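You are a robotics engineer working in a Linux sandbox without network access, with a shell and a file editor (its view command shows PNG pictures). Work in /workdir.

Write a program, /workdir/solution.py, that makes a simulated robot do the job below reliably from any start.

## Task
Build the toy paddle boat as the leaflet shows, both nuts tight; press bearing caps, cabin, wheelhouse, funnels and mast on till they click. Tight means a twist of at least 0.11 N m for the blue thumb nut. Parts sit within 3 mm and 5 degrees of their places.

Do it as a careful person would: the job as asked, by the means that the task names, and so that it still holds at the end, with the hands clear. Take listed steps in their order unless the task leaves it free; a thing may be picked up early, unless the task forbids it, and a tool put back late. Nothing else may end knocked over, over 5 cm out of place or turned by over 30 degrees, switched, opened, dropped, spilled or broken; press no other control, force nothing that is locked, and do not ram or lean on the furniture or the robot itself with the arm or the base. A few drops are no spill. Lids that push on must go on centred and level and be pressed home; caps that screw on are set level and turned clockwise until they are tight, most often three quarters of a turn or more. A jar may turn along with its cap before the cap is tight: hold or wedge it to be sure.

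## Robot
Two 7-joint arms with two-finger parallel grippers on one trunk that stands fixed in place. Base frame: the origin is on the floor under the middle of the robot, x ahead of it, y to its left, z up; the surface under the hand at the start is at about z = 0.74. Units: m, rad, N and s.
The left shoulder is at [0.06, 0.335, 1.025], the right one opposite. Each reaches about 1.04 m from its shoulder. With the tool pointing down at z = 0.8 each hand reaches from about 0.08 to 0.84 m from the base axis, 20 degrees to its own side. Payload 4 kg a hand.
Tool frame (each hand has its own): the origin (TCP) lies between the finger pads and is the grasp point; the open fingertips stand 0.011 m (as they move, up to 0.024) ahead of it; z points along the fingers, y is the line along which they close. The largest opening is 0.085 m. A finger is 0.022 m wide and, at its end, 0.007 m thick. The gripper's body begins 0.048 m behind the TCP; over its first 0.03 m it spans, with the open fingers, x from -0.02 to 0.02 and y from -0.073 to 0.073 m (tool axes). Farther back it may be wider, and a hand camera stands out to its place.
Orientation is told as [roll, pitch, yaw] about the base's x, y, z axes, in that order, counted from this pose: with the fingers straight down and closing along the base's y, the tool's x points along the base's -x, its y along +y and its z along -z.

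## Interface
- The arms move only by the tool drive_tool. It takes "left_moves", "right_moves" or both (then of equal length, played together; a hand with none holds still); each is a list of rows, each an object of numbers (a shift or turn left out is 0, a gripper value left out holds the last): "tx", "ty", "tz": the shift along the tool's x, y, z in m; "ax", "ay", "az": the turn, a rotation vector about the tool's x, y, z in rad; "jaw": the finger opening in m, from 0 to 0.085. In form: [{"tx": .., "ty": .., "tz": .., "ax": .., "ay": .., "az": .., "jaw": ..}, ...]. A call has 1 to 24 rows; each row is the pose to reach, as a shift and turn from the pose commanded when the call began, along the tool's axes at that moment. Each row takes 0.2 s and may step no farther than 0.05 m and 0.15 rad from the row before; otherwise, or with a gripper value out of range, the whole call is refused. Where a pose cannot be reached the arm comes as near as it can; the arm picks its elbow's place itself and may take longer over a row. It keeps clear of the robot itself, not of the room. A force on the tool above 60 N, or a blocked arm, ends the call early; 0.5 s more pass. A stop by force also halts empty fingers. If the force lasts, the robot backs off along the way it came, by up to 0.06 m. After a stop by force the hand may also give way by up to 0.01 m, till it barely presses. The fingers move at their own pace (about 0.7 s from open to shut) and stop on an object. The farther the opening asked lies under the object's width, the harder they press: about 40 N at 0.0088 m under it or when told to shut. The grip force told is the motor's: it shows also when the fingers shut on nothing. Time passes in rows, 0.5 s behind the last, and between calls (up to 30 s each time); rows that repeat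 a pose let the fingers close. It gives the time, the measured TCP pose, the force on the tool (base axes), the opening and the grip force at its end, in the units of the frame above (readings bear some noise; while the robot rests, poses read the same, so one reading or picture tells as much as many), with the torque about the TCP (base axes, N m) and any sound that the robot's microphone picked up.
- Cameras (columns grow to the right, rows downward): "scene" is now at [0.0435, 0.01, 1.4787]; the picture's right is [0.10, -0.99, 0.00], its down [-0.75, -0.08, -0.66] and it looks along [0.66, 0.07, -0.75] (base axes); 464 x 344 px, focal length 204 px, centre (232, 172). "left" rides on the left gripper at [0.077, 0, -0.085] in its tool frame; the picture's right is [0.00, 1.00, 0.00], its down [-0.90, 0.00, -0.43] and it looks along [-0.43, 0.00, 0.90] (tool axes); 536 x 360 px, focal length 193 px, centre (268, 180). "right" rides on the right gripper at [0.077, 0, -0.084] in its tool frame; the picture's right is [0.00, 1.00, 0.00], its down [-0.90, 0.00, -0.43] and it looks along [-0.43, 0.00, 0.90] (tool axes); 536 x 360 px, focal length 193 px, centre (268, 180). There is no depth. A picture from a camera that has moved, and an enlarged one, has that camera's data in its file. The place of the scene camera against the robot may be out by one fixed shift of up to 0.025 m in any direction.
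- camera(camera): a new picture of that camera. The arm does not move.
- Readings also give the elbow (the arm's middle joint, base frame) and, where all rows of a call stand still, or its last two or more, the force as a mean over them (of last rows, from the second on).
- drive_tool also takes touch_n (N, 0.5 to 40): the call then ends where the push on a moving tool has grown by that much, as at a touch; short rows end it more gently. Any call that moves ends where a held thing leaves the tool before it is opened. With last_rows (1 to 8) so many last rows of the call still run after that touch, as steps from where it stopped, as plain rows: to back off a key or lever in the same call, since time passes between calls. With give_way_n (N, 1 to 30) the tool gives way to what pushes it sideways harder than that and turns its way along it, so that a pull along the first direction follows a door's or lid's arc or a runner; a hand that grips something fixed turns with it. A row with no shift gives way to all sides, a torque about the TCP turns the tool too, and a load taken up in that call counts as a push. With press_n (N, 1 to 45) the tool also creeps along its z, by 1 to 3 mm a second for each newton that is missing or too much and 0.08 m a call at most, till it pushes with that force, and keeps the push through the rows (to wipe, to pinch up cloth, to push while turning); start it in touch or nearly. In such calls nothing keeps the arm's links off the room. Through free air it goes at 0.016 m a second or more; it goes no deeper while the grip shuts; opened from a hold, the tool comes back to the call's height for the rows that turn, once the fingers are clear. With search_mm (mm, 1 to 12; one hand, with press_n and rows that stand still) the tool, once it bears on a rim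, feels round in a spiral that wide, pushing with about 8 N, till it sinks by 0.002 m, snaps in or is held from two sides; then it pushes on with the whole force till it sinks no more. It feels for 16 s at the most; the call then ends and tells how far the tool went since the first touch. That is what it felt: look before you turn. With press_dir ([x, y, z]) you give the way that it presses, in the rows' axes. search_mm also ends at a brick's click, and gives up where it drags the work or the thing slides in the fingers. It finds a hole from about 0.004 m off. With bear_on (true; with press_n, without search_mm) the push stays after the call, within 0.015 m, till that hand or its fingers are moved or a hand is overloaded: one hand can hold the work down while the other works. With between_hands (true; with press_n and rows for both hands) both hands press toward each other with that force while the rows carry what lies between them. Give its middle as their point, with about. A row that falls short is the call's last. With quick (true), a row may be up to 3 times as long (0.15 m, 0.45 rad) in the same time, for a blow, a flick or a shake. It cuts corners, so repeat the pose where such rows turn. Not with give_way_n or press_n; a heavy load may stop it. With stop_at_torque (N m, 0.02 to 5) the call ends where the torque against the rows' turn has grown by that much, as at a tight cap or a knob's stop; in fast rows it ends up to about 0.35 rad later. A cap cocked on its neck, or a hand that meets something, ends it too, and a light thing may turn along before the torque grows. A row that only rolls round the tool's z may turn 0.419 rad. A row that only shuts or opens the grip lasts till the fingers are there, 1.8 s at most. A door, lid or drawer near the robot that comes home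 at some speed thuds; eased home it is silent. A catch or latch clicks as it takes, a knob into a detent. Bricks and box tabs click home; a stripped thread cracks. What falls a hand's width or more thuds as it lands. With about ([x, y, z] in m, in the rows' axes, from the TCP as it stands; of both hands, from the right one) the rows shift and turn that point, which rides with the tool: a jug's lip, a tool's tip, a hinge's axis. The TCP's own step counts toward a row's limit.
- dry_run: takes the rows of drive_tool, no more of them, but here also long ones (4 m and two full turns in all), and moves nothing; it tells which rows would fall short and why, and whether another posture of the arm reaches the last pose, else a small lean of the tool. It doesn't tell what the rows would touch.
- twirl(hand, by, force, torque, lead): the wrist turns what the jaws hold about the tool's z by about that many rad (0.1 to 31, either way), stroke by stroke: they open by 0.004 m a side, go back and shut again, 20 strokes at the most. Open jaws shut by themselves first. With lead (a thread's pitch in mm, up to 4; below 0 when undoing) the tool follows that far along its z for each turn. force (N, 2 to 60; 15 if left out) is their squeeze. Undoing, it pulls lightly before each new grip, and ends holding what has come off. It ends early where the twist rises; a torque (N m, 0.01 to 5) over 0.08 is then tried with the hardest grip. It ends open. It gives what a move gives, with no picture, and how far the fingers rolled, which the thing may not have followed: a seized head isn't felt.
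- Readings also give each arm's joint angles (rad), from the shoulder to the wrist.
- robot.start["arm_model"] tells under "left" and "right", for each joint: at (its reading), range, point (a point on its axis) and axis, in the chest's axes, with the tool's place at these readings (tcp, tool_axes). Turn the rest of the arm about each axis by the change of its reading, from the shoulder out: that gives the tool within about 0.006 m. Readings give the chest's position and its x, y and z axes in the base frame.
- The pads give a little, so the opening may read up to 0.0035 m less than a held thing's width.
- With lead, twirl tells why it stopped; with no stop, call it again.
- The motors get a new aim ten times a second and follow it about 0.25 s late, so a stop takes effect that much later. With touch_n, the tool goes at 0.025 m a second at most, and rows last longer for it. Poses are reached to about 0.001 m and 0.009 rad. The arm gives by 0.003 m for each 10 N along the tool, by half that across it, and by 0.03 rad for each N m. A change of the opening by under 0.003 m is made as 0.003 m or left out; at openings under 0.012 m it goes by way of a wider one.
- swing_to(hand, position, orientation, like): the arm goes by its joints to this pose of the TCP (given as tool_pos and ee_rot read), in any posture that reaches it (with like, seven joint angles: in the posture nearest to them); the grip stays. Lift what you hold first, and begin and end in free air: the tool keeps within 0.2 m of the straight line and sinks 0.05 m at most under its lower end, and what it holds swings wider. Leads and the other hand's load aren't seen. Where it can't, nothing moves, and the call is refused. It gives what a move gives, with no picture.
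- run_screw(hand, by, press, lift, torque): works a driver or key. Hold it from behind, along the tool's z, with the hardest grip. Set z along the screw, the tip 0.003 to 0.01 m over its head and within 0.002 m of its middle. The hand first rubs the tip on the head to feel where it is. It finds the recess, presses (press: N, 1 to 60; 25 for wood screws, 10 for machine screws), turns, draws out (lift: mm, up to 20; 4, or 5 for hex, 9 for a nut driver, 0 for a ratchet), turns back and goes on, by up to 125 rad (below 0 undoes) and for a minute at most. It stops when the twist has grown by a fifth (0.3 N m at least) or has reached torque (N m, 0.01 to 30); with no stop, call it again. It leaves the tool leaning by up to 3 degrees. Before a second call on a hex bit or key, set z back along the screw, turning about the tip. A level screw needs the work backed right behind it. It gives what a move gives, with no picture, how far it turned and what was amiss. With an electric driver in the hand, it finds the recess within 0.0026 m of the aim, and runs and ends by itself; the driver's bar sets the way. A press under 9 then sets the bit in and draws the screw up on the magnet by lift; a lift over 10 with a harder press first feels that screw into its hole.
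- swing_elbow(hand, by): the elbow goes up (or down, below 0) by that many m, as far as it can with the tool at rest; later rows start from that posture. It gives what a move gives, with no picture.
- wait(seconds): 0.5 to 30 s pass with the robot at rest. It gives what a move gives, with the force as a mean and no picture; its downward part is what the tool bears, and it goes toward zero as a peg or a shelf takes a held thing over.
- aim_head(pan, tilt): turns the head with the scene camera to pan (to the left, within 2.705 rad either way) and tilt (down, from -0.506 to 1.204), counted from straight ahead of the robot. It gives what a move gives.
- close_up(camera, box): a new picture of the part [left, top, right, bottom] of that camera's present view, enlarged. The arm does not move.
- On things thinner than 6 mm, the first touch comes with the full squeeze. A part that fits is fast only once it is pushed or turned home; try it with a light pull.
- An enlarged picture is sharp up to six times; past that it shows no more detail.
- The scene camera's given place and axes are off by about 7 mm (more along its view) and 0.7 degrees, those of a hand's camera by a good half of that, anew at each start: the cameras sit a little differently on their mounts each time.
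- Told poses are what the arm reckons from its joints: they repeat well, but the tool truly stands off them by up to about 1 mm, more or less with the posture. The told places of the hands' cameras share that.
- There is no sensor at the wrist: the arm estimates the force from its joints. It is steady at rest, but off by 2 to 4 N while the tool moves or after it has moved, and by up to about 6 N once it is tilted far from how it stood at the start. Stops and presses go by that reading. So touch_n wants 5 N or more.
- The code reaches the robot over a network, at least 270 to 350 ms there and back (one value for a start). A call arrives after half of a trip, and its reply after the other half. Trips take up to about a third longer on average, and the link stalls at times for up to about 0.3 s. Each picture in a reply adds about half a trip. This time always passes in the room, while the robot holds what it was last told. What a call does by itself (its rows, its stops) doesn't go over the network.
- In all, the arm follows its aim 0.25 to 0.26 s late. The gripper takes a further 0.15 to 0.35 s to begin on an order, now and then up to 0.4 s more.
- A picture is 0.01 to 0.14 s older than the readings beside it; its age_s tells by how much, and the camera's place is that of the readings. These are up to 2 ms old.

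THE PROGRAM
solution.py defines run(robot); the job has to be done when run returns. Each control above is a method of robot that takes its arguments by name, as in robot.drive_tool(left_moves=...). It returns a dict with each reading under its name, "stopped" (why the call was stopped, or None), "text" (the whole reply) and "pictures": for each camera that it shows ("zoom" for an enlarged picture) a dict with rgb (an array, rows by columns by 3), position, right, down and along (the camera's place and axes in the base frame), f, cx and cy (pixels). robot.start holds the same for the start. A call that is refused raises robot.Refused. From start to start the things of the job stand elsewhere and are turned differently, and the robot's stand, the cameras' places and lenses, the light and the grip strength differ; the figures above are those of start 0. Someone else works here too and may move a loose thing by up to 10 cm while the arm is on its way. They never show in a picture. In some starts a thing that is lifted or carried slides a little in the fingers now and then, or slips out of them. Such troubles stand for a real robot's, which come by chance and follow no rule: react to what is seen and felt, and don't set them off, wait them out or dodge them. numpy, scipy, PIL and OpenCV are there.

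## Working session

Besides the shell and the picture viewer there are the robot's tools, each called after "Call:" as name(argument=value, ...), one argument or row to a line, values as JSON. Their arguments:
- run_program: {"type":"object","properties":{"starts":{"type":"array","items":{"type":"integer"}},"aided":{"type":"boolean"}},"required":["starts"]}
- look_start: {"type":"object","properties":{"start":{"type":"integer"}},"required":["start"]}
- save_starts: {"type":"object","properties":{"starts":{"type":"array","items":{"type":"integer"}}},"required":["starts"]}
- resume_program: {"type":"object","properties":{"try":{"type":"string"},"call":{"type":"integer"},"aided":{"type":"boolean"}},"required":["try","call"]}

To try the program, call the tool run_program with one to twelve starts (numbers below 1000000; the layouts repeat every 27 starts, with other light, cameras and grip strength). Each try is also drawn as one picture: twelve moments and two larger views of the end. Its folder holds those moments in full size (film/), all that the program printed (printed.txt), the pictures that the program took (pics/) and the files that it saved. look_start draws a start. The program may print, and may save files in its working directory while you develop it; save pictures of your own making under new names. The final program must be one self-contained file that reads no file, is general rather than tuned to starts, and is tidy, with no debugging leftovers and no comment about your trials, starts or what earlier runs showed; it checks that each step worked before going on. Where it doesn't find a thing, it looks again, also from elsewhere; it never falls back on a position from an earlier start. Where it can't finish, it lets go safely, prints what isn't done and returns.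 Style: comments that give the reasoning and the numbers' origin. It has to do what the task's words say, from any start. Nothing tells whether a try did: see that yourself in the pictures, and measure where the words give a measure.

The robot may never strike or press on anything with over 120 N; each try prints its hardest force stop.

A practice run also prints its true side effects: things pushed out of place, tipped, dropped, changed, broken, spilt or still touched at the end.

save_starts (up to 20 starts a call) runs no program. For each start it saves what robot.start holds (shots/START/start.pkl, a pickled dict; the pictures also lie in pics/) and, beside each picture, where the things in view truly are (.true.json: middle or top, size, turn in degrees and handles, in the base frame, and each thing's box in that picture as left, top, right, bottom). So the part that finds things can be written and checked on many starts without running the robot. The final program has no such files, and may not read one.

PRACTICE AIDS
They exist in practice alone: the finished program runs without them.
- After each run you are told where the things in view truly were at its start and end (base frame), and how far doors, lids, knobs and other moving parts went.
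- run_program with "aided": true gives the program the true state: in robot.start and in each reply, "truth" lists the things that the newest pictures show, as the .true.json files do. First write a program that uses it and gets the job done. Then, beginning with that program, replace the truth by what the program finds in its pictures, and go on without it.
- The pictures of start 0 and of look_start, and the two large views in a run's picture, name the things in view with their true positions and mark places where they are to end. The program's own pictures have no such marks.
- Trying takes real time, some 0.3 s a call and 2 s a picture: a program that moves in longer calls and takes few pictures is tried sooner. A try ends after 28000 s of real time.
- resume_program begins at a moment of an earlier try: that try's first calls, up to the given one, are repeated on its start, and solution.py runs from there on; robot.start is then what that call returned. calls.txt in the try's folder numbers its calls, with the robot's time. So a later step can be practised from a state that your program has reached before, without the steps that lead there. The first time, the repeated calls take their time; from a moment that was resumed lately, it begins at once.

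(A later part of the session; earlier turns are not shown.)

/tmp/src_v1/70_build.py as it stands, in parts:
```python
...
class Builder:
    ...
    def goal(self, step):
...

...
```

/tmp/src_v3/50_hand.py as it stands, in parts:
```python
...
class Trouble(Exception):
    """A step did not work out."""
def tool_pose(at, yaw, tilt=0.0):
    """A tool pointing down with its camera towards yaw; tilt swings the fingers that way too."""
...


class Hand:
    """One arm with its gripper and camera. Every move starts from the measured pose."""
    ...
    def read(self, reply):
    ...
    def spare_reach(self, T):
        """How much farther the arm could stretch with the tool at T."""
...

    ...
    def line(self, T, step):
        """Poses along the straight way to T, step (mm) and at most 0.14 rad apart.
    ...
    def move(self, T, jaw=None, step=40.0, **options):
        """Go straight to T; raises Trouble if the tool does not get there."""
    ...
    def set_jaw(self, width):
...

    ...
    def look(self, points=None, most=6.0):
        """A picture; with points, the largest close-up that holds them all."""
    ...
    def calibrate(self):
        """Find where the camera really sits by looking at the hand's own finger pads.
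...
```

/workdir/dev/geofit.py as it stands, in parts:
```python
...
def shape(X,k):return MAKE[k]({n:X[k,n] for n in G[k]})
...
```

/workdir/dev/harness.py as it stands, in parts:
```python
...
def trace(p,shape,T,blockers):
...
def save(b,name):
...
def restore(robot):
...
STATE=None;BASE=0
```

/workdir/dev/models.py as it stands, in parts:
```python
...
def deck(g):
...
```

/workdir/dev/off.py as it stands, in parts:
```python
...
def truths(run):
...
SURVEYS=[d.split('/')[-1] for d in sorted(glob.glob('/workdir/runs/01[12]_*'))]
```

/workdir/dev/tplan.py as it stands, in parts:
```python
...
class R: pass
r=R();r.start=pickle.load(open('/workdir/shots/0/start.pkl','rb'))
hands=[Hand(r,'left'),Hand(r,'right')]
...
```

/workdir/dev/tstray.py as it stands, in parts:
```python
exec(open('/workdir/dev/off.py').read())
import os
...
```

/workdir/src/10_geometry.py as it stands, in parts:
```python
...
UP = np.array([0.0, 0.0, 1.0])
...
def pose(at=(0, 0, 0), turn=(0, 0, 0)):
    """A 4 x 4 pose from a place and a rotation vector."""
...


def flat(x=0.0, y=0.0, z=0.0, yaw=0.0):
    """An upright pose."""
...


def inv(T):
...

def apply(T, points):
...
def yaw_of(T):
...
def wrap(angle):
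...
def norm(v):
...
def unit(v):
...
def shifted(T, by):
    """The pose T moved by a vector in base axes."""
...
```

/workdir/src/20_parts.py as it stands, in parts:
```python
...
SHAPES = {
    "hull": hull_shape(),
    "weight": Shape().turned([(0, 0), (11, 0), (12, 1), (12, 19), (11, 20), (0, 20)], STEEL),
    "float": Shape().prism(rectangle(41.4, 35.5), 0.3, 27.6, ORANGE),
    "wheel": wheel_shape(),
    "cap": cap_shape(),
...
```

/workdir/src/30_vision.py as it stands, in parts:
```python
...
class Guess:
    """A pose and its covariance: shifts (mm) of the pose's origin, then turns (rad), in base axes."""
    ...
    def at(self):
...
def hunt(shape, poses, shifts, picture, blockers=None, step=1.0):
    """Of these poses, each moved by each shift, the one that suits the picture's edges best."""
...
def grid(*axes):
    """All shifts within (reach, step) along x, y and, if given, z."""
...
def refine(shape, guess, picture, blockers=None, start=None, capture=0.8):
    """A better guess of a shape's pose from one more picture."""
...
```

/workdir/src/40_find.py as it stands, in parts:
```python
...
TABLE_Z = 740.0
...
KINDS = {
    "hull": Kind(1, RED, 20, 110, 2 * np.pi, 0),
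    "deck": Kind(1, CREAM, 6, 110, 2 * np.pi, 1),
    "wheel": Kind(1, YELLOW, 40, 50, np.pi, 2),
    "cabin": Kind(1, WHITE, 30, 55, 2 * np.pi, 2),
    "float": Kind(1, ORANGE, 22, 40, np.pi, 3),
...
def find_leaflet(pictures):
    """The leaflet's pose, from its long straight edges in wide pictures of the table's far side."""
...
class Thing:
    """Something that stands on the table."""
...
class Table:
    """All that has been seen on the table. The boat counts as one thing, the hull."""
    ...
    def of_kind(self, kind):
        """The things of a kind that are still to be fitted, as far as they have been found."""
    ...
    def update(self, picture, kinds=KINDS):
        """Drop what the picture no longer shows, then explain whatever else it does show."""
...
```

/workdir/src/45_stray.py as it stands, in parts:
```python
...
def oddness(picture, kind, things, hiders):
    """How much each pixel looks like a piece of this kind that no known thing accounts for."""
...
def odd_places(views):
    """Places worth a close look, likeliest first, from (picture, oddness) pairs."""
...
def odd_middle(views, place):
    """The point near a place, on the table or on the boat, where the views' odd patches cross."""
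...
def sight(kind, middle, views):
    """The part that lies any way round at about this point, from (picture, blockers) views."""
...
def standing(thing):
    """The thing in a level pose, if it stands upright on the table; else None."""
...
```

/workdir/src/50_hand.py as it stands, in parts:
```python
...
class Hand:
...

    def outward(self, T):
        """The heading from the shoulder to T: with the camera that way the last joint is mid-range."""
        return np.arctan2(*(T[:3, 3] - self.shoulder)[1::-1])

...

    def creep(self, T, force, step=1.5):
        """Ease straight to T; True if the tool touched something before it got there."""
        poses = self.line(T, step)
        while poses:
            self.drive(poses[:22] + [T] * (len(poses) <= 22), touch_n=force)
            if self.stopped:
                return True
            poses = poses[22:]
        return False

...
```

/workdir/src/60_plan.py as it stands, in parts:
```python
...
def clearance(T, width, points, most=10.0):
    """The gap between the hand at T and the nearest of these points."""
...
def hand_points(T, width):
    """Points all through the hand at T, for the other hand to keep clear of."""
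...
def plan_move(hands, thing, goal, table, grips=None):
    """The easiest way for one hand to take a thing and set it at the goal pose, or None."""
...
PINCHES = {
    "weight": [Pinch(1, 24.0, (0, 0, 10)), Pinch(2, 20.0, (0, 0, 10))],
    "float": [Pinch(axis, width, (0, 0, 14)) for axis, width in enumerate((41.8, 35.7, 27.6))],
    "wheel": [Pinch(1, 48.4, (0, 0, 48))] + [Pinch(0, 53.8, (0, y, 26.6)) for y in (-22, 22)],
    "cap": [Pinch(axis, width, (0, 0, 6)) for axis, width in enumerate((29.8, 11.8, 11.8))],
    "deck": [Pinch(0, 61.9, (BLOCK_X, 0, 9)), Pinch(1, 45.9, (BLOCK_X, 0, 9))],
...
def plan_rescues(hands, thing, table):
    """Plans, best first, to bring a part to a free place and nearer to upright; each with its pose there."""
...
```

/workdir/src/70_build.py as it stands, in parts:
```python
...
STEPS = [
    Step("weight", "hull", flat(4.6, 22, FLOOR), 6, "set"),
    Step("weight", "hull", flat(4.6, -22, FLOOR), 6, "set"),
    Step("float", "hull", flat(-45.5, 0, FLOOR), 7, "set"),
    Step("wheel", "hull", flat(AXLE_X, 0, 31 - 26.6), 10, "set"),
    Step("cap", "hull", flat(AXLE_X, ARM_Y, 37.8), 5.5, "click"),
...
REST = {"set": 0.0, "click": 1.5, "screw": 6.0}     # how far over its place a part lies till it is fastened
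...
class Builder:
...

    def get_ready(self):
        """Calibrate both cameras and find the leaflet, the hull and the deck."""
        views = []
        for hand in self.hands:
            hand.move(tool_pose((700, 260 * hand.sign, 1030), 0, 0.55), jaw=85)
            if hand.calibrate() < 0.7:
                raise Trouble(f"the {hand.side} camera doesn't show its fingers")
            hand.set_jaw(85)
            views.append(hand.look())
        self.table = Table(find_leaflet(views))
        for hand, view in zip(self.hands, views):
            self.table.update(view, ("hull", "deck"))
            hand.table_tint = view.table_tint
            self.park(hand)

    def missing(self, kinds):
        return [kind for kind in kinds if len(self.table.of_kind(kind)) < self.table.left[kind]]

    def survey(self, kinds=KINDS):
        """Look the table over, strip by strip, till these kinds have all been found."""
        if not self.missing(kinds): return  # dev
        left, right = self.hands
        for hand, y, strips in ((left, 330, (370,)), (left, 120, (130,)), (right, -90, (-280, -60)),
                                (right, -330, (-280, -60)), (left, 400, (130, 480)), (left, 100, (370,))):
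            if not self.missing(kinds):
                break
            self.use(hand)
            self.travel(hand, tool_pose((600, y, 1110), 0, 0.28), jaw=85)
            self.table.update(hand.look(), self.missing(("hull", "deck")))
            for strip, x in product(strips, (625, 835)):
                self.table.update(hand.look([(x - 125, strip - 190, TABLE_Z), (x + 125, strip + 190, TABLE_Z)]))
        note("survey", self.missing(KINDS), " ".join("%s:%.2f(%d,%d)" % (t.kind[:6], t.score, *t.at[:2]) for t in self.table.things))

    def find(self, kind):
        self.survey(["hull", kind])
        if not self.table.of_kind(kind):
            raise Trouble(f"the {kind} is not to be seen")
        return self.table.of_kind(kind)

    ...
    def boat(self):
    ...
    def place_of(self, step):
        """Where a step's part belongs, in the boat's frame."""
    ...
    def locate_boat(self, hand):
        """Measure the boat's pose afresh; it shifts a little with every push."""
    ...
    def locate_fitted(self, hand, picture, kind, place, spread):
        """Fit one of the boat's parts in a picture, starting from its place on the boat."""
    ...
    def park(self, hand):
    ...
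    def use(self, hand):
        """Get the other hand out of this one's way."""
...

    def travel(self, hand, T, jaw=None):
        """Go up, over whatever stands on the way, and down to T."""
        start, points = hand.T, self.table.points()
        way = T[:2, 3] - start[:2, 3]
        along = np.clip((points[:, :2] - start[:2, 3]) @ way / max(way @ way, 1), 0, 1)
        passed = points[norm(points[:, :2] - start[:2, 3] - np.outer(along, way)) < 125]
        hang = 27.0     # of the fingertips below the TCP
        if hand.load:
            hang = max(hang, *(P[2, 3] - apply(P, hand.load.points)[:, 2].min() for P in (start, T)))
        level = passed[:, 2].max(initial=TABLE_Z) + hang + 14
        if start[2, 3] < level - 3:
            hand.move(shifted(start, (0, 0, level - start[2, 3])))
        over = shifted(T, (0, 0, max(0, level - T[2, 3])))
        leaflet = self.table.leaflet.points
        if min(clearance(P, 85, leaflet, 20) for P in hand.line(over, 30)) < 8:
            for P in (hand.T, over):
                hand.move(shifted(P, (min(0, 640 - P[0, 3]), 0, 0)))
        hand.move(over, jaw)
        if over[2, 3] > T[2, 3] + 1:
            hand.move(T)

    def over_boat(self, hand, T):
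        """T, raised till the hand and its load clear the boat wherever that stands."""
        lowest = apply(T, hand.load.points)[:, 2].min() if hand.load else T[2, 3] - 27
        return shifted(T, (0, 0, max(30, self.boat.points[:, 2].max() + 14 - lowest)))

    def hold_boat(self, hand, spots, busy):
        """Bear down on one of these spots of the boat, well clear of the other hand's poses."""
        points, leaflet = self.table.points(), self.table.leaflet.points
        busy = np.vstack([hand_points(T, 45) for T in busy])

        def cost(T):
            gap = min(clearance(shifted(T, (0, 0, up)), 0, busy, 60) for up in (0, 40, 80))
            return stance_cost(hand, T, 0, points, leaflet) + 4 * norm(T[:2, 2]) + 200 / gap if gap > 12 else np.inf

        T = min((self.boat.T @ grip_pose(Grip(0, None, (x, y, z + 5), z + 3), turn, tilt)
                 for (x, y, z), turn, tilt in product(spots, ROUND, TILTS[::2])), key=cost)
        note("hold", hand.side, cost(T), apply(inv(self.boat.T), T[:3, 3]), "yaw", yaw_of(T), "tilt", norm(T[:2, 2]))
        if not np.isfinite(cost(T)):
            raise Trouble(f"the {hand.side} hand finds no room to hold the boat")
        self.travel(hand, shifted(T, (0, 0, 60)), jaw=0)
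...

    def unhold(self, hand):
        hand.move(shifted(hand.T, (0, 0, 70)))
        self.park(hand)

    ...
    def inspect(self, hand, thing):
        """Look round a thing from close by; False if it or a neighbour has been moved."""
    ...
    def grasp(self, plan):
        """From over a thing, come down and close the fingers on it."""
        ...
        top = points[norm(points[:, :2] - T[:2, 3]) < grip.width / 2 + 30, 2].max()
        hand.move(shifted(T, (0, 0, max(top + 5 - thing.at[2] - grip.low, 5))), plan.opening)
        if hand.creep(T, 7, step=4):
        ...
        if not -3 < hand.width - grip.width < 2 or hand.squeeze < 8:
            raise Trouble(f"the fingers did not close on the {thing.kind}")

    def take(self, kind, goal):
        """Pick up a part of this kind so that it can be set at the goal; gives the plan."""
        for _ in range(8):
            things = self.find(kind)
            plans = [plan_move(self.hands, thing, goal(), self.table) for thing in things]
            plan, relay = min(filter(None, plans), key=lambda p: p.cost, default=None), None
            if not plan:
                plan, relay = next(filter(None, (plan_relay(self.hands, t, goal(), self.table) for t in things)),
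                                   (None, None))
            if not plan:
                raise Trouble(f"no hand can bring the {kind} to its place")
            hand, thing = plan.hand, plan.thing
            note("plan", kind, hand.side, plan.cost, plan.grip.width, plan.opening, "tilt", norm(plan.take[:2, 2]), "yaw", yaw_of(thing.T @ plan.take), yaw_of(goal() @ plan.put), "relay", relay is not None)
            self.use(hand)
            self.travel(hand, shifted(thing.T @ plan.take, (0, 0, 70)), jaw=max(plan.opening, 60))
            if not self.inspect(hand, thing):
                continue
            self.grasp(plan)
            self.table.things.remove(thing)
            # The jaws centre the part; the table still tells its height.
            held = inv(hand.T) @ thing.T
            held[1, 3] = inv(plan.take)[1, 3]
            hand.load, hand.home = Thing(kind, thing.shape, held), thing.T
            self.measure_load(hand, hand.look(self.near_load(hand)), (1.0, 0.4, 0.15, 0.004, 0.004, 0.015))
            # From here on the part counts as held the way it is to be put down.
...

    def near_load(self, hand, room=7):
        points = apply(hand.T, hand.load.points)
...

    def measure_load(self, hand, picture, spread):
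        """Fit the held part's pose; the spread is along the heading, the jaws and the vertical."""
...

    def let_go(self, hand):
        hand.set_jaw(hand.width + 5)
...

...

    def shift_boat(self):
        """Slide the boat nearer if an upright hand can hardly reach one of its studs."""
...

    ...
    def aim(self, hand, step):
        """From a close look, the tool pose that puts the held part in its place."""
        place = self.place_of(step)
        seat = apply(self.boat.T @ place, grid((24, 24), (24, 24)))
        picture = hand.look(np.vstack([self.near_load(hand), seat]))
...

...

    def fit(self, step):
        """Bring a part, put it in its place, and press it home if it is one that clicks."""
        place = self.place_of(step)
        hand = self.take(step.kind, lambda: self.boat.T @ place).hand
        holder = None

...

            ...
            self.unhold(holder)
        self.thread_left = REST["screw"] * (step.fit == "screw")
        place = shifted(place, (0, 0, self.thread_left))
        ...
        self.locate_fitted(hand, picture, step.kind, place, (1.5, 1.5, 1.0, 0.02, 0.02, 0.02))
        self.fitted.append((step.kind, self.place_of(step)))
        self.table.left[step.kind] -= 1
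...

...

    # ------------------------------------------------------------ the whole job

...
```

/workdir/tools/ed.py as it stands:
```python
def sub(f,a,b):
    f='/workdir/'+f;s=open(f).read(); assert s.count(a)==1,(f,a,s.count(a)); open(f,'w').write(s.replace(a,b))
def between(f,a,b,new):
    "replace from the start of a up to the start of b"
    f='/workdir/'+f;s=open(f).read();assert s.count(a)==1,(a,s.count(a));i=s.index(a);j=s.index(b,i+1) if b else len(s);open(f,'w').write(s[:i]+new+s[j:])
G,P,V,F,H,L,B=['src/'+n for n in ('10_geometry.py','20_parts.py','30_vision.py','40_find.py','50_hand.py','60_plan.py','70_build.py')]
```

```bash
cd /workdir && python3 - <<'E'
exec(open('/workdir/tools/ed.py').read())
# ---- hand
sub(H,'''    def outward(self, T):''','''    def within_reach(self, T):
        """T, drawn back level towards the shoulder as far as the arm needs."""
        back = unit((self.shoulder - T[:3, 3]) * (1, 1, 0))
        return next((P for P in (shifted(T, d * back) for d in range(0, 200, 3)) if self.spare_reach(P) > 6), T)

    def outward(self, T):''')
sub(H,'''    def creep(self''','''    def rise(self, height):
        self.move(self.within_reach(shifted(self.T, (0, 0, height))))

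    def creep(self''')
# ---- builder
between(B,"    def get_ready(self):","    def missing(",'''    def get_ready(self):
        """Calibrate both cameras and find the leaflet, the hull and the deck."""
        views = []
        for hand in self.hands:
            told = hand.mount
            for y in (260, 340, 180):       # each gives the fingers another background
                hand.mount = told
                hand.move(tool_pose((700, y * hand.sign, 1030), 0, 0.55), jaw=85)
                if hand.calibrate() > 0.7:
                    break
            else:
                raise Trouble(f"the {hand.side} camera doesn't show its fingers")
            hand.set_jaw(85)
            views.append(hand.look())
        self.table = Table(find_leaflet(views))
        for hand, view in zip(self.hands, views):
            self.table.update(view, ("hull", "deck"))
            hand.table_tint = view.table_tint
            self.park(hand)
        self.survey()

''')
between(B,"    def survey(self","    def find(",'''    def survey(self, kinds=KINDS):
        """Look the table over, strip by strip, till these kinds have all been found; gives the views."""
        if not self.missing(kinds): return []  # dev
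        left, right = self.hands
        views = []
        for hand, y, strips in ((left, 330, (370,)), (left, 120, (130,)), (right, -90, (-280, -60)),
                                (right, -330, (-280, -60)), (left, 400, (130, 480)), (left, 100, (370,))):
            if not self.missing(kinds):
                break
            self.use(hand)
            self.travel(hand, tool_pose((600, y, 1110), 0, 0.28), jaw=85)
            self.table.update(hand.look(), self.missing(("hull", "deck")))
            for strip, x in product(strips, (625, 835)):
                picture = hand.look([(x - 125, strip - 190, TABLE_Z), (x + 125, strip + 190, TABLE_Z)])
                self.table.update(picture)
                views.append((picture, self.hiders(hand, picture) + [self.table.leaflet.body]))
        note("survey", self.missing(KINDS), " ".join("%s:%.2f(%d,%d)" % (t.kind[:6], t.score, *t.at[:2]) for t in self.table.things))
        return views

''')
between(B,"    def travel(self","    def hold_boat(",'''    def travel(self, hand, T, jaw=None):
        """Go up, over whatever stands on the way, and down to T."""
        start, points = hand.T, self.table.points()
        # How far the hand reaches out sideways and below the TCP: a steep one has its wrist or camera low.
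        steep = any(not -0.1 < P[2, 0] < 0.6 or abs(P[2, 1]) > 0.3 for P in (start, T))
        radius, hang = (330, 70) if steep else (125, 27)
        way = T[:2, 3] - start[:2, 3]
        along = np.clip((points[:, :2] - start[:2, 3]) @ way / max(way @ way, 1), 0, 1)
        passed = points[norm(points[:, :2] - start[:2, 3] - np.outer(along, way)) < radius]
        if hand.load:
            hang = max(hang, *(P[2, 3] - apply(P, hand.load.points)[:, 2].min() for P in (start, T)))
        level = passed[:, 2].max(initial=TABLE_Z) + hang + 14
        if start[2, 3] < level - 3:
            hand.rise(level - start[2, 3])
        over = hand.within_reach(shifted(T, (0, 0, max(0, level - T[2, 3]))))
        leaflet = self.table.leaflet.points
        if min(clearance(P, 85, leaflet, 20) for P in hand.line(over, 30)) < 8:
            for P in (hand.T, over):
                hand.move(shifted(P, (min(0, 640 - P[0, 3]), 0, 0)))
        hand.move(over, jaw)
        if over[2, 3] > T[2, 3] + 1:
            hand.move(T)

    def over_boat(self, hand, T):
        """T, raised till the hand and its load clear the boat wherever that stands."""
        lowest = apply(T, hand.load.points)[:, 2].min() if hand.load else T[2, 3] - 27
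        return hand.within_reach(shifted(T, (0, 0, max(30, self.boat.points[:, 2].max() + 14 - lowest))))

''')
sub(B,"        hand.move(shifted(hand.T, (0, 0, 70)))\n        self.park(hand)","        hand.rise(70)\n        self.park(hand)")
sub(B,"        hand.move(shifted(T, (0, 0, max(top + 5 - thing.at[2] - grip.low, 5))), plan.opening)","        hand.move(shifted(T, (0, 0, max(top + 5 - hand_points(T, grip.width)[:, 2].min(), 5))), plan.opening)")
sub(B,'''            raise Trouble(f"the fingers did not close on the {thing.kind}")
''','''            raise Trouble(f"the fingers did not close on the {thing.kind}")

    def lift_off(self, plan):
        """Grasp a part, which from then on goes with the hand."""
        hand, thing = plan.hand, plan.thing
        self.grasp(plan)
        self.table.things.remove(thing)
        held = inv(hand.T) @ thing.T
        held[1, 3] = inv(plan.take)[1, 3]       # the jaws centre it; the table still tells its height
        hand.load, hand.home = Thing(thing.kind, thing.shape, held), thing.T
''')
between(B,"    def take(self","    def near_load(",'''    def take(self, kind, goal):
        """Pick up a part of this kind so that it can be set at the goal; gives the hand."""
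        for _ in range(8):
            things = self.find(kind)
            plans = [plan_move(self.hands, thing, goal(), self.table) for thing in things]
            plan = min(filter(None, plans), key=lambda p: p.cost, default=None)
            if not plan:
                self.bring_out(things[0])
                continue
            hand, thing = plan.hand, plan.thing
            note("plan", kind, hand.side, plan.cost, plan.grip.width, plan.opening, "tilt", norm(plan.take[:2, 2]), "yaw", yaw_of(thing.T @ plan.take), yaw_of(goal() @ plan.put))
            self.use(hand)
            self.travel(hand, shifted(thing.T @ plan.take, (0, 0, 70)), jaw=max(plan.opening, 60))
            if not self.inspect(hand, thing):
                continue
            self.lift_off(plan)
            self.measure_load(hand, hand.look(self.near_load(hand)), (1.0, 0.4, 0.15, 0.004, 0.004, 0.015))
            # From here on the part counts as held the way it is to be put down.
            turn = plan.take @ inv(plan.put)
            hand.load.T, hand.home = hand.load.T @ turn, hand.home @ turn
            return hand
        raise Trouble(f"the {kind} can't be taken")

''')
sub(B,"self.boat.T @ place).hand\n","self.boat.T @ place)\n")
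between(B,"    def let_go(self","    def shift_boat(",'''    def let_go(self, hand, room=5):
        hand.set_jaw(hand.width + room)
        hand.load = None
        hand.rise(45)

    def set_down(self, hand, T, room=5):
        """Put the held part down at T."""
        down = T @ inv(hand.load.T)
        self.travel(hand, shifted(down, (0, 0, 12)))
        hand.creep(shifted(down, (0, 0, -4)), 5)
        self.let_go(hand, room)

''')
between(B,"        self.thread_left = REST[\"screw\"] *","        self.fitted.append(",'''        if step.fit != "click":     # a click has told already
            self.thread_left = REST[step.fit]
            self.confirm(hand, step.kind, shifted(place, (0, 0, self.thread_left)))
''')
sub(B,"    def fit(self, step):",'''    def confirm(self, hand, kind, place):
        """See that a part that was let go lies in its place; looks twice before it says no."""
        for _ in range(2):
            T = self.boat.T @ place
            seen = self.locate_fitted(hand, hand.look(apply(T, SHAPES[kind].cloud * 1.3)), kind, place,
                                      (1.5, 1.5, 1.0, 0.02, 0.02, 0.02))
            # One view is good to some 3 mm; off its peg or pocket a part is 5 mm high or more.
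            if seen.support > 0.5 and np.abs(seen.at - T[:3, 3]).max() < 4.5:
                return
            hand.move(self.over_boat(hand, hand.T))
            self.locate_boat(hand)
        raise Trouble(f"the {kind} doesn't lie in its place")

    def fit(self, step):''')
between(B,"    # ------------------------------------------------------------ the whole job",None,'''    # ------------------------------------------------------------ fallen and boxed-in parts

    def look_round(self, kind, place):
        """The part of this kind that lies any way round near a place, or None."""
        def stations(hand, tilt):
            # The tool keeps its attitude, so that the camera's errors are the same in all four views.
            heading = flat(place[0], place[1], TABLE_Z + 280, hand.outward(flat(*place)))
            T = tool_pose((0, 0, 0), yaw_of(heading), tilt)
            eyes = apply(heading, [(-120, 0, 0), (0, 105, 0), (70, 0, 0), (0, -105, 0)])
            poses = [shifted(T, eye - (T @ hand.mount)[:3, 3]) for eye in eyes]
            return hand, [P for P in poses if hand.spare_reach(P) > 10
                          and clearance(P, 85, self.table.leaflet.points, 20) > 15]

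        nearer = sorted(self.hands, key=lambda hand: norm(hand.shoulder - place))
        hand, poses = max((stations(*each) for each in product(nearer, (0.3, 0.45, 0.6))), key=lambda s: len(s[1]))
        if len(poses) < 2:
            return None
        self.use(hand)
        reach = 30 + norm(SHAPES[kind].cloud - SHAPES[kind].middle).max()
        heats = []
        for T in poses:
            self.travel(hand, T, jaw=85)
            picture = hand.look(place + grid((reach, reach), (reach, reach)))
            hiders = self.hiders(hand, picture) + [self.table.leaflet.body]
            heats.append((picture, oddness(picture, kind, self.table.things, hiders)))
        middle = odd_middle(heats, place)
        thing = sight(kind, middle, [(p, self.table.blockers(p, middle, self.table.things)) for p, _ in heats])
        note("sight", kind, place, middle, thing.score, thing.T[2, :3], apply(thing.T, thing.shape.middle), thing.points[:, 2].min())
        for picture, _ in heats: trace(picture, thing.shape, thing.T, None)  # dev
        return thing if thing.score > 0.8 * Table.SURE else None

    def relocate(self, plan, T):
        """Carry out one of plan_rescues' plans; gives the part as it is seen at its new place."""
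        hand, thing = plan.hand, plan.thing
        note("rescue", thing.kind, hand.side, plan.cost, plan.grip, plan.opening, "take", (thing.T @ plan.take)[2, :3], yaw_of(thing.T @ plan.take), "put", (T @ plan.take)[2, :3], yaw_of(T @ plan.take), T[:3, 3], T[2, :3])
        self.use(hand)
        self.travel(hand, shifted(thing.T @ plan.take, (0, 0, 55)), jaw=max(plan.opening, 60))
        picture = hand.look(np.vstack([thing.points - 7, thing.points + 7]))
        blockers = self.table.blockers(picture, thing.at, [t for t in self.table.things if t is not thing])
        start = hunt(thing.shape, [thing.T], grid((6, 0.7), (6, 0.7)), picture, blockers, 0.7)
        seen = refine(thing.shape, Guess(thing.T, (3, 3, 0.3, 1e-4, 1e-4, 0.02)), picture, blockers, start)
        note("stray", seen.support, seen.at - thing.at)
        trace(picture, thing.shape, seen.T, blockers)
        if seen.support < 0.4:
            raise Trouble(f"the {thing.kind} is not where it lay")
        thing.T = seen.T
        self.lift_off(plan)
        self.set_down(hand, T, room=20)
        thing = self.look_round(thing.kind, apply(T, thing.shape.middle))
        if not thing:
            raise Trouble(f"the {plan.thing.kind} is not where it was put")
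        self.table.things.append(standing(thing) or thing)
        return self.table.things[-1]

    def bring_out(self, thing):
        """Stand a part up at a free place, by quarter turns; if it is boxed in, move a neighbour first."""
        for _ in range(6):
            loose = sorted((t for t in self.table.things if t.kind != "hull" and norm(t.at - thing.at) < 120),
                           key=lambda t: (t is not thing, norm(t.at - thing.at)))
            plan, T = next((found for t in loose for found in plan_rescues(self.hands, t, self.table)), (None, None))
            if not plan:
                break
            moved = self.relocate(plan, T)
            if plan.thing is thing:
                thing = moved
                if standing(thing):
                    return
        raise Trouble(f"no hand can get the {thing.kind} out and upright")

    # ------------------------------------------------------------ the whole job

    def free_hands(self):
        """Put back what the hands hold and park them."""
        for hand in self.hands:
            hand.set_jaw(None)
            if hand.load and hand.squeeze > 8 and hand.width > 5:
                hand.rise(25)
                self.set_down(hand, hand.home)
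            elif hand.at[2] < 950:
                if hand.width > 2:
                    hand.set_jaw(hand.width + 4)
                hand.rise(70)
            hand.load = None
        for hand in self.hands:
            self.park(hand)

    def recover(self, kind):
        """After trouble with a part of this kind: look everything over again and stand up what has fallen."""
        table = self.table
        before = list(table.things)
        self.free_hands()
        table.things = table.of_kind("hull")
        views = self.survey()
        if self.missing(["hull"]):      # something may lie on it
            table.things += [t for t in before if t.kind == "hull"]
        # A cap or a nut that has turned over looks much the same from afar.
        doubtful = [t for t in table.of_kind(kind) if t.kind != "hull" and all(norm(t.at - b.at) > 6 for b in before)]
        for thing in doubtful:
            table.things.remove(thing)
            seen = self.look_round(kind, thing.at + thing.shape.middle[2] * UP)
            table.things.append(seen and standing(seen) or seen or thing)
        for lost in self.missing(PINCHES):
            heats = [(picture, oddness(picture, lost, table.things, hiders)) for picture, hiders in views]
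            note("odd", lost, [p[:2] for p in odd_places(heats)[:9]])
            for place in odd_places(heats)[:6]:
                seen = self.look_round(lost, place) if self.missing([lost]) else None
                if seen:
                    table.things.append(standing(seen) or seen)
        while fallen := [t for t in table.things if not standing(t)]:
            self.bring_out(fallen[0])

    def persist(self, action, step):
        """Do a step, putting things right and trying again after each mishap."""
        for attempt in range(6):
            try:
                if attempt:
                    self.recover(step.kind)
                return action(step)
            except (Trouble, self.robot.Refused) as trouble:
                note("TROUBLE", trouble)
                print(f"Trouble with the {step.kind}: {trouble}.")
        raise Trouble(f"the {step.kind} could not be fitted")
''')
sub(B,'''        place = self.place_of(step)
        hand = self.take(''','''        if len(self.fitted) == 1:
            self.shift_boat()
        place = self.place_of(step)
        hand = self.take(''')
E
cat > src/80_run.py <<'E'


def run(robot):
    builder = Builder(robot)
    jobs = [(action, step) for step in STEPS for action in (builder.fit, builder.tighten)
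            if action == builder.fit or step.fit == "screw"]
    try:
        builder.get_ready()
        while jobs:
            builder.persist(*jobs[0])
            jobs.pop(0)
        print("The boat is built.")
    except (Trouble, robot.Refused) as trouble:
        print(f"Stopped: {trouble}. Not done:", ", ".join(f"{action.__name__} {step.kind}" for action, step in jobs))
    finally:
        try:
            builder.free_hands()
        except (Trouble, robot.Refused) as trouble:
            print(f"The hands could not be parked: {trouble}.")
E
cat > dev/full.py <<'E'
def go(b,first=0,last=99):
    for k,step in list(enumerate(STEPS))[first:last]:
        note('=== step',k,step.kind)
        b.persist(b.fit,step)
        if step.fit=='screw':
            save(b,'nut set %d'%k);b.persist(b.tighten,step)
        save(b,'step %d'%k)
    b.free_hands()
def run(robot):
    if STATE:
        b=restore(robot);go(b,len(b.fitted)-1)
    else:
        b=Builder(robot);b.get_ready();save(b,'survey');go(b)
E
cat > dev/tres.py <<'E'
exec(open('/workdir/dev/off.py').read())
def note(*a):pass
class R: pass
r=R();r.start=pickle.load(open('/workdir/shots/0/start.pkl','rb'))
hands=[Hand(r,'left'),Hand(r,'right')];rng=np.random.default_rng(int(sys.argv[1]))
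for kind in sys.argv[2:] or PINCHES:
  for rep in range(3):
    o,oth=truths(SURVEYS[rng.integers(len(SURVEYS))]);tb=Table(flat(930,50,740,0))
    order=[s.kind for s in STEPS];keep=order[order.index(kind)+1:]+['hull']
    tb.things=[Thing(k,SHAPES[k],T) for k,T in o if k in keep];sh=SHAPES[kind]
    tree=cKDTree(tb.points()[:,:2])
    while True:
        R0=flat(yaw=rng.uniform(0,7))@[pose(turn=(np.pi/2,0,0)),pose(turn=(0,np.pi/2,0)),pose(turn=(np.pi,0,0))][rep]
        if kind=='wheel': R0=flat(yaw=rng.uniform(0,7))@pose(turn=(1.0,0,0))@pose(turn=(0,rng.uniform(0,7),0))
        if kind=='deck': R0=flat(yaw=rng.uniform(0,7))@pose(turn=(.1,.1,0))
        T=shifted(R0,(rng.uniform(560,820),rng.uniform(-300,400),740-apply(R0,sh.cloud)[:,2].min()))
        if tree.query(apply(T,sh.cloud)[:,:2])[0].min()>1: break
    t=Thing(kind,sh,T);out='%-13s %d (%d,%d) gap %d:'%(kind,rep,*t.at[:2],tree.query(t.points[:,:2])[0].min());t0=time.time()
    for k in range(5):
        if standing(t): out+=' UP';break
        tb.things.append(t);p,T=next(plan_rescues(hands,t,tb),(None,None));tb.things.remove(t)
        if not p: out+=' NONE';break
        A,Bb=t.T@p.take,T@p.take
        out+=' [%s%.0f ax%d %.2f/%.1f>%.2f/%.1f (%d,%d)]'%(p.hand.side[0],p.cost,p.grip.axis,np.arcsin(A[2,0]),wrap(yaw_of(A)-p.hand.outward(A)),np.arcsin(Bb[2,0]),wrap(yaw_of(Bb)-p.hand.outward(Bb)),*T[:2,3]);t=Thing(kind,sh,T)
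    print(out,'%.0fs'%(time.time()-t0),flush=True)
E
export OMP_NUM_THREADS=1 OPENBLAS_NUM_THREADS=1; (timeout 500 python3 dev/tres.py 1 weight float wheel cap deck nut > /tmp/a.txt 2>&1 &  timeout 500 python3 dev/tres.py 2 "green sailor" ring cabin wheelhouse funnel mast > /tmp/b.txt 2>&1; wait); cat /tmp/a.txt /tmp/b.txt
```

```text
weight        0 (597,364) gap 4: [l13 ax1 -0.45/1.9>1.12/-0.1 (577,-99)] UP 4s
weight        1 (670,279) gap 33: [l13 ax1 -0.30/-0.9>1.27/-0.1 (577,-99)] UP 4s
weight        2 (567,227) gap 18: UP 0s
float         0 (645,251) gap 38: [l13 ax0 -0.30/-0.8>1.27/-0.0 (585,220)] UP 2s
float         1 (628,225) gap 14: [r15 ax1 1.02/0.6>-0.55/1.3 (585,-180)] UP 2s
float         2 (590,136) gap 59: UP 0s
wheel         0 (609,261) gap 76: [l12 ax0 0.60/0.2>-0.40/-0.6 (589,240)] UP 1s
wheel         1 (727,203) gap 18: [l12 ax0 -0.00/0.5>1.00/0.0 (589,0)] UP 1s
wheel         2 (769,374) gap 2: [l15 ax0 0.00/-0.1>1.00/-0.1 (589,260)] UP 1s
cap           0 (685,326) gap 29: [l50 ax0 0.00/-0.5>-0.00/-0.8 (576,85)] [l17 ax0 -0.30/-0.8>1.27/-0.1 (578,80)] UP 4s
cap           1 (566,171) gap 36: [r14 ax1 1.25/0.2>-0.32/1.3 (578,0)] UP 3s
cap           2 (623,237) gap 48: [l57 ax1 1.02/-1.5>-0.55/1.1 (582,164)] [r15 ax1 1.25/0.0>-0.32/-0.7 (578,-80)] UP 5s
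deck          0 (620,288) gap 18: UP 0s
deck          1 (662,358) gap 64: UP 0s
deck          2 (795,-288) gap 31: UP 0s
nut           0 (819,-116) gap 107: [r51 ax1 0.60/0.3>0.60/-0.4 (568,97)] [l12 ax1 -0.30/0.7>1.27/-0.1 (576,100)] UP 5s
nut           1 (757,-281) gap 25: [r18 ax1 -0.29/2.4>1.27/0.1 (576,100)] UP 2s
nut           2 (656,33) gap 31: [l51 ax1 1.25/-0.1>-0.32/-0.1 (584,115)] [l12 ax1 1.25/-0.1>-0.32/-0.6 (576,80)] UP 19s
green sailor  0 (771,-235) gap 65: [r50 ax1 0.30/0.4>0.30/-0.1 (564,11)] [l12 ax1 -0.30/1.1>1.27/0.0 (579,20)] UP 4s
green sailor  1 (749,-168) gap 60: [r17 ax1 0.97/0.5>-0.55/-0.9 (599,-260)] UP 2s
green sailor  2 (672,168) gap 6: [l52 ax1 1.25/0.3>-0.32/1.1 (595,28)] [r12 ax1 1.25/-0.1>-0.32/-1.4 (579,20)] UP 14s
ring          0 (724,377) gap 40: [l13 ax1 -0.43/1.2>1.12/0.1 (578,0)] UP 3s
ring          1 (608,-57) gap 95: [l15 ax1 1.02/0.2>-0.55/-1.5 (578,0)] UP 4s
ring          2 (791,242) gap 8: UP 0s
cabin         0 (587,-158) gap 52: [r12 ax0 -0.30/-1.1>1.27/-0.1 (593,-120)] UP 1s
cabin         1 (736,294) gap 56: [l50 ax1 0.30/-0.0>0.30/0.2 (575,-89)] [r12 ax1 -0.30/-0.9>1.27/0.1 (593,-100)] UP 2s
cabin         2 (673,324) gap 95: [l54 ax1 1.25/-0.2>-0.32/0.1 (615,280)] [l14 ax1 1.25/0.1>-0.32/0.1 (593,280)] UP 2s
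wheelhouse    0 (648,65) gap 32: [r11 ax0 1.25/-0.5>-0.32/0.8 (582,-59)] UP 1s
wheelhouse    1 (570,191) gap 50: [l10 ax1 -0.30/0.9>1.27/0.0 (582,0)] UP 1s
wheelhouse    2 (793,284) gap 90: [l52 ax1 1.25/0.1>-0.32/0.1 (600,135)] [l12 ax1 1.25/0.1>-0.32/0.1 (582,140)] UP 2s
funnel        0 (713,236) gap 14: [l23 ax1 -0.29/-0.8>1.27/-0.1 (580,-120)] UP 5s
funnel        1 (611,-179) gap 93: [l13 ax1 1.25/0.5>-0.32/-0.0 (580,200)] UP 4s
funnel        2 (589,-286) gap 89: [r52 ax1 1.25/-0.1>-0.32/-0.7 (599,-104)] [l12 ax1 1.25/0.5>-0.32/0.1 (580,160)] UP 16s
mast          0 (585,15) gap 39: [r13 ax1 1.25/0.6>-0.32/0.6 (582,-99)] UP 6s
mast          1 (691,356) gap 99: [r14 ax1 1.02/0.4>-0.55/-1.2 (582,-119)] UP 3s
mast          2 (810,-141) gap 164: [r52 ax1 1.25/-0.1>-0.32/-0.6 (605,-126)] [l13 ax1 1.25/0.5>-0.32/0.1 (582,160)] UP 10s
```

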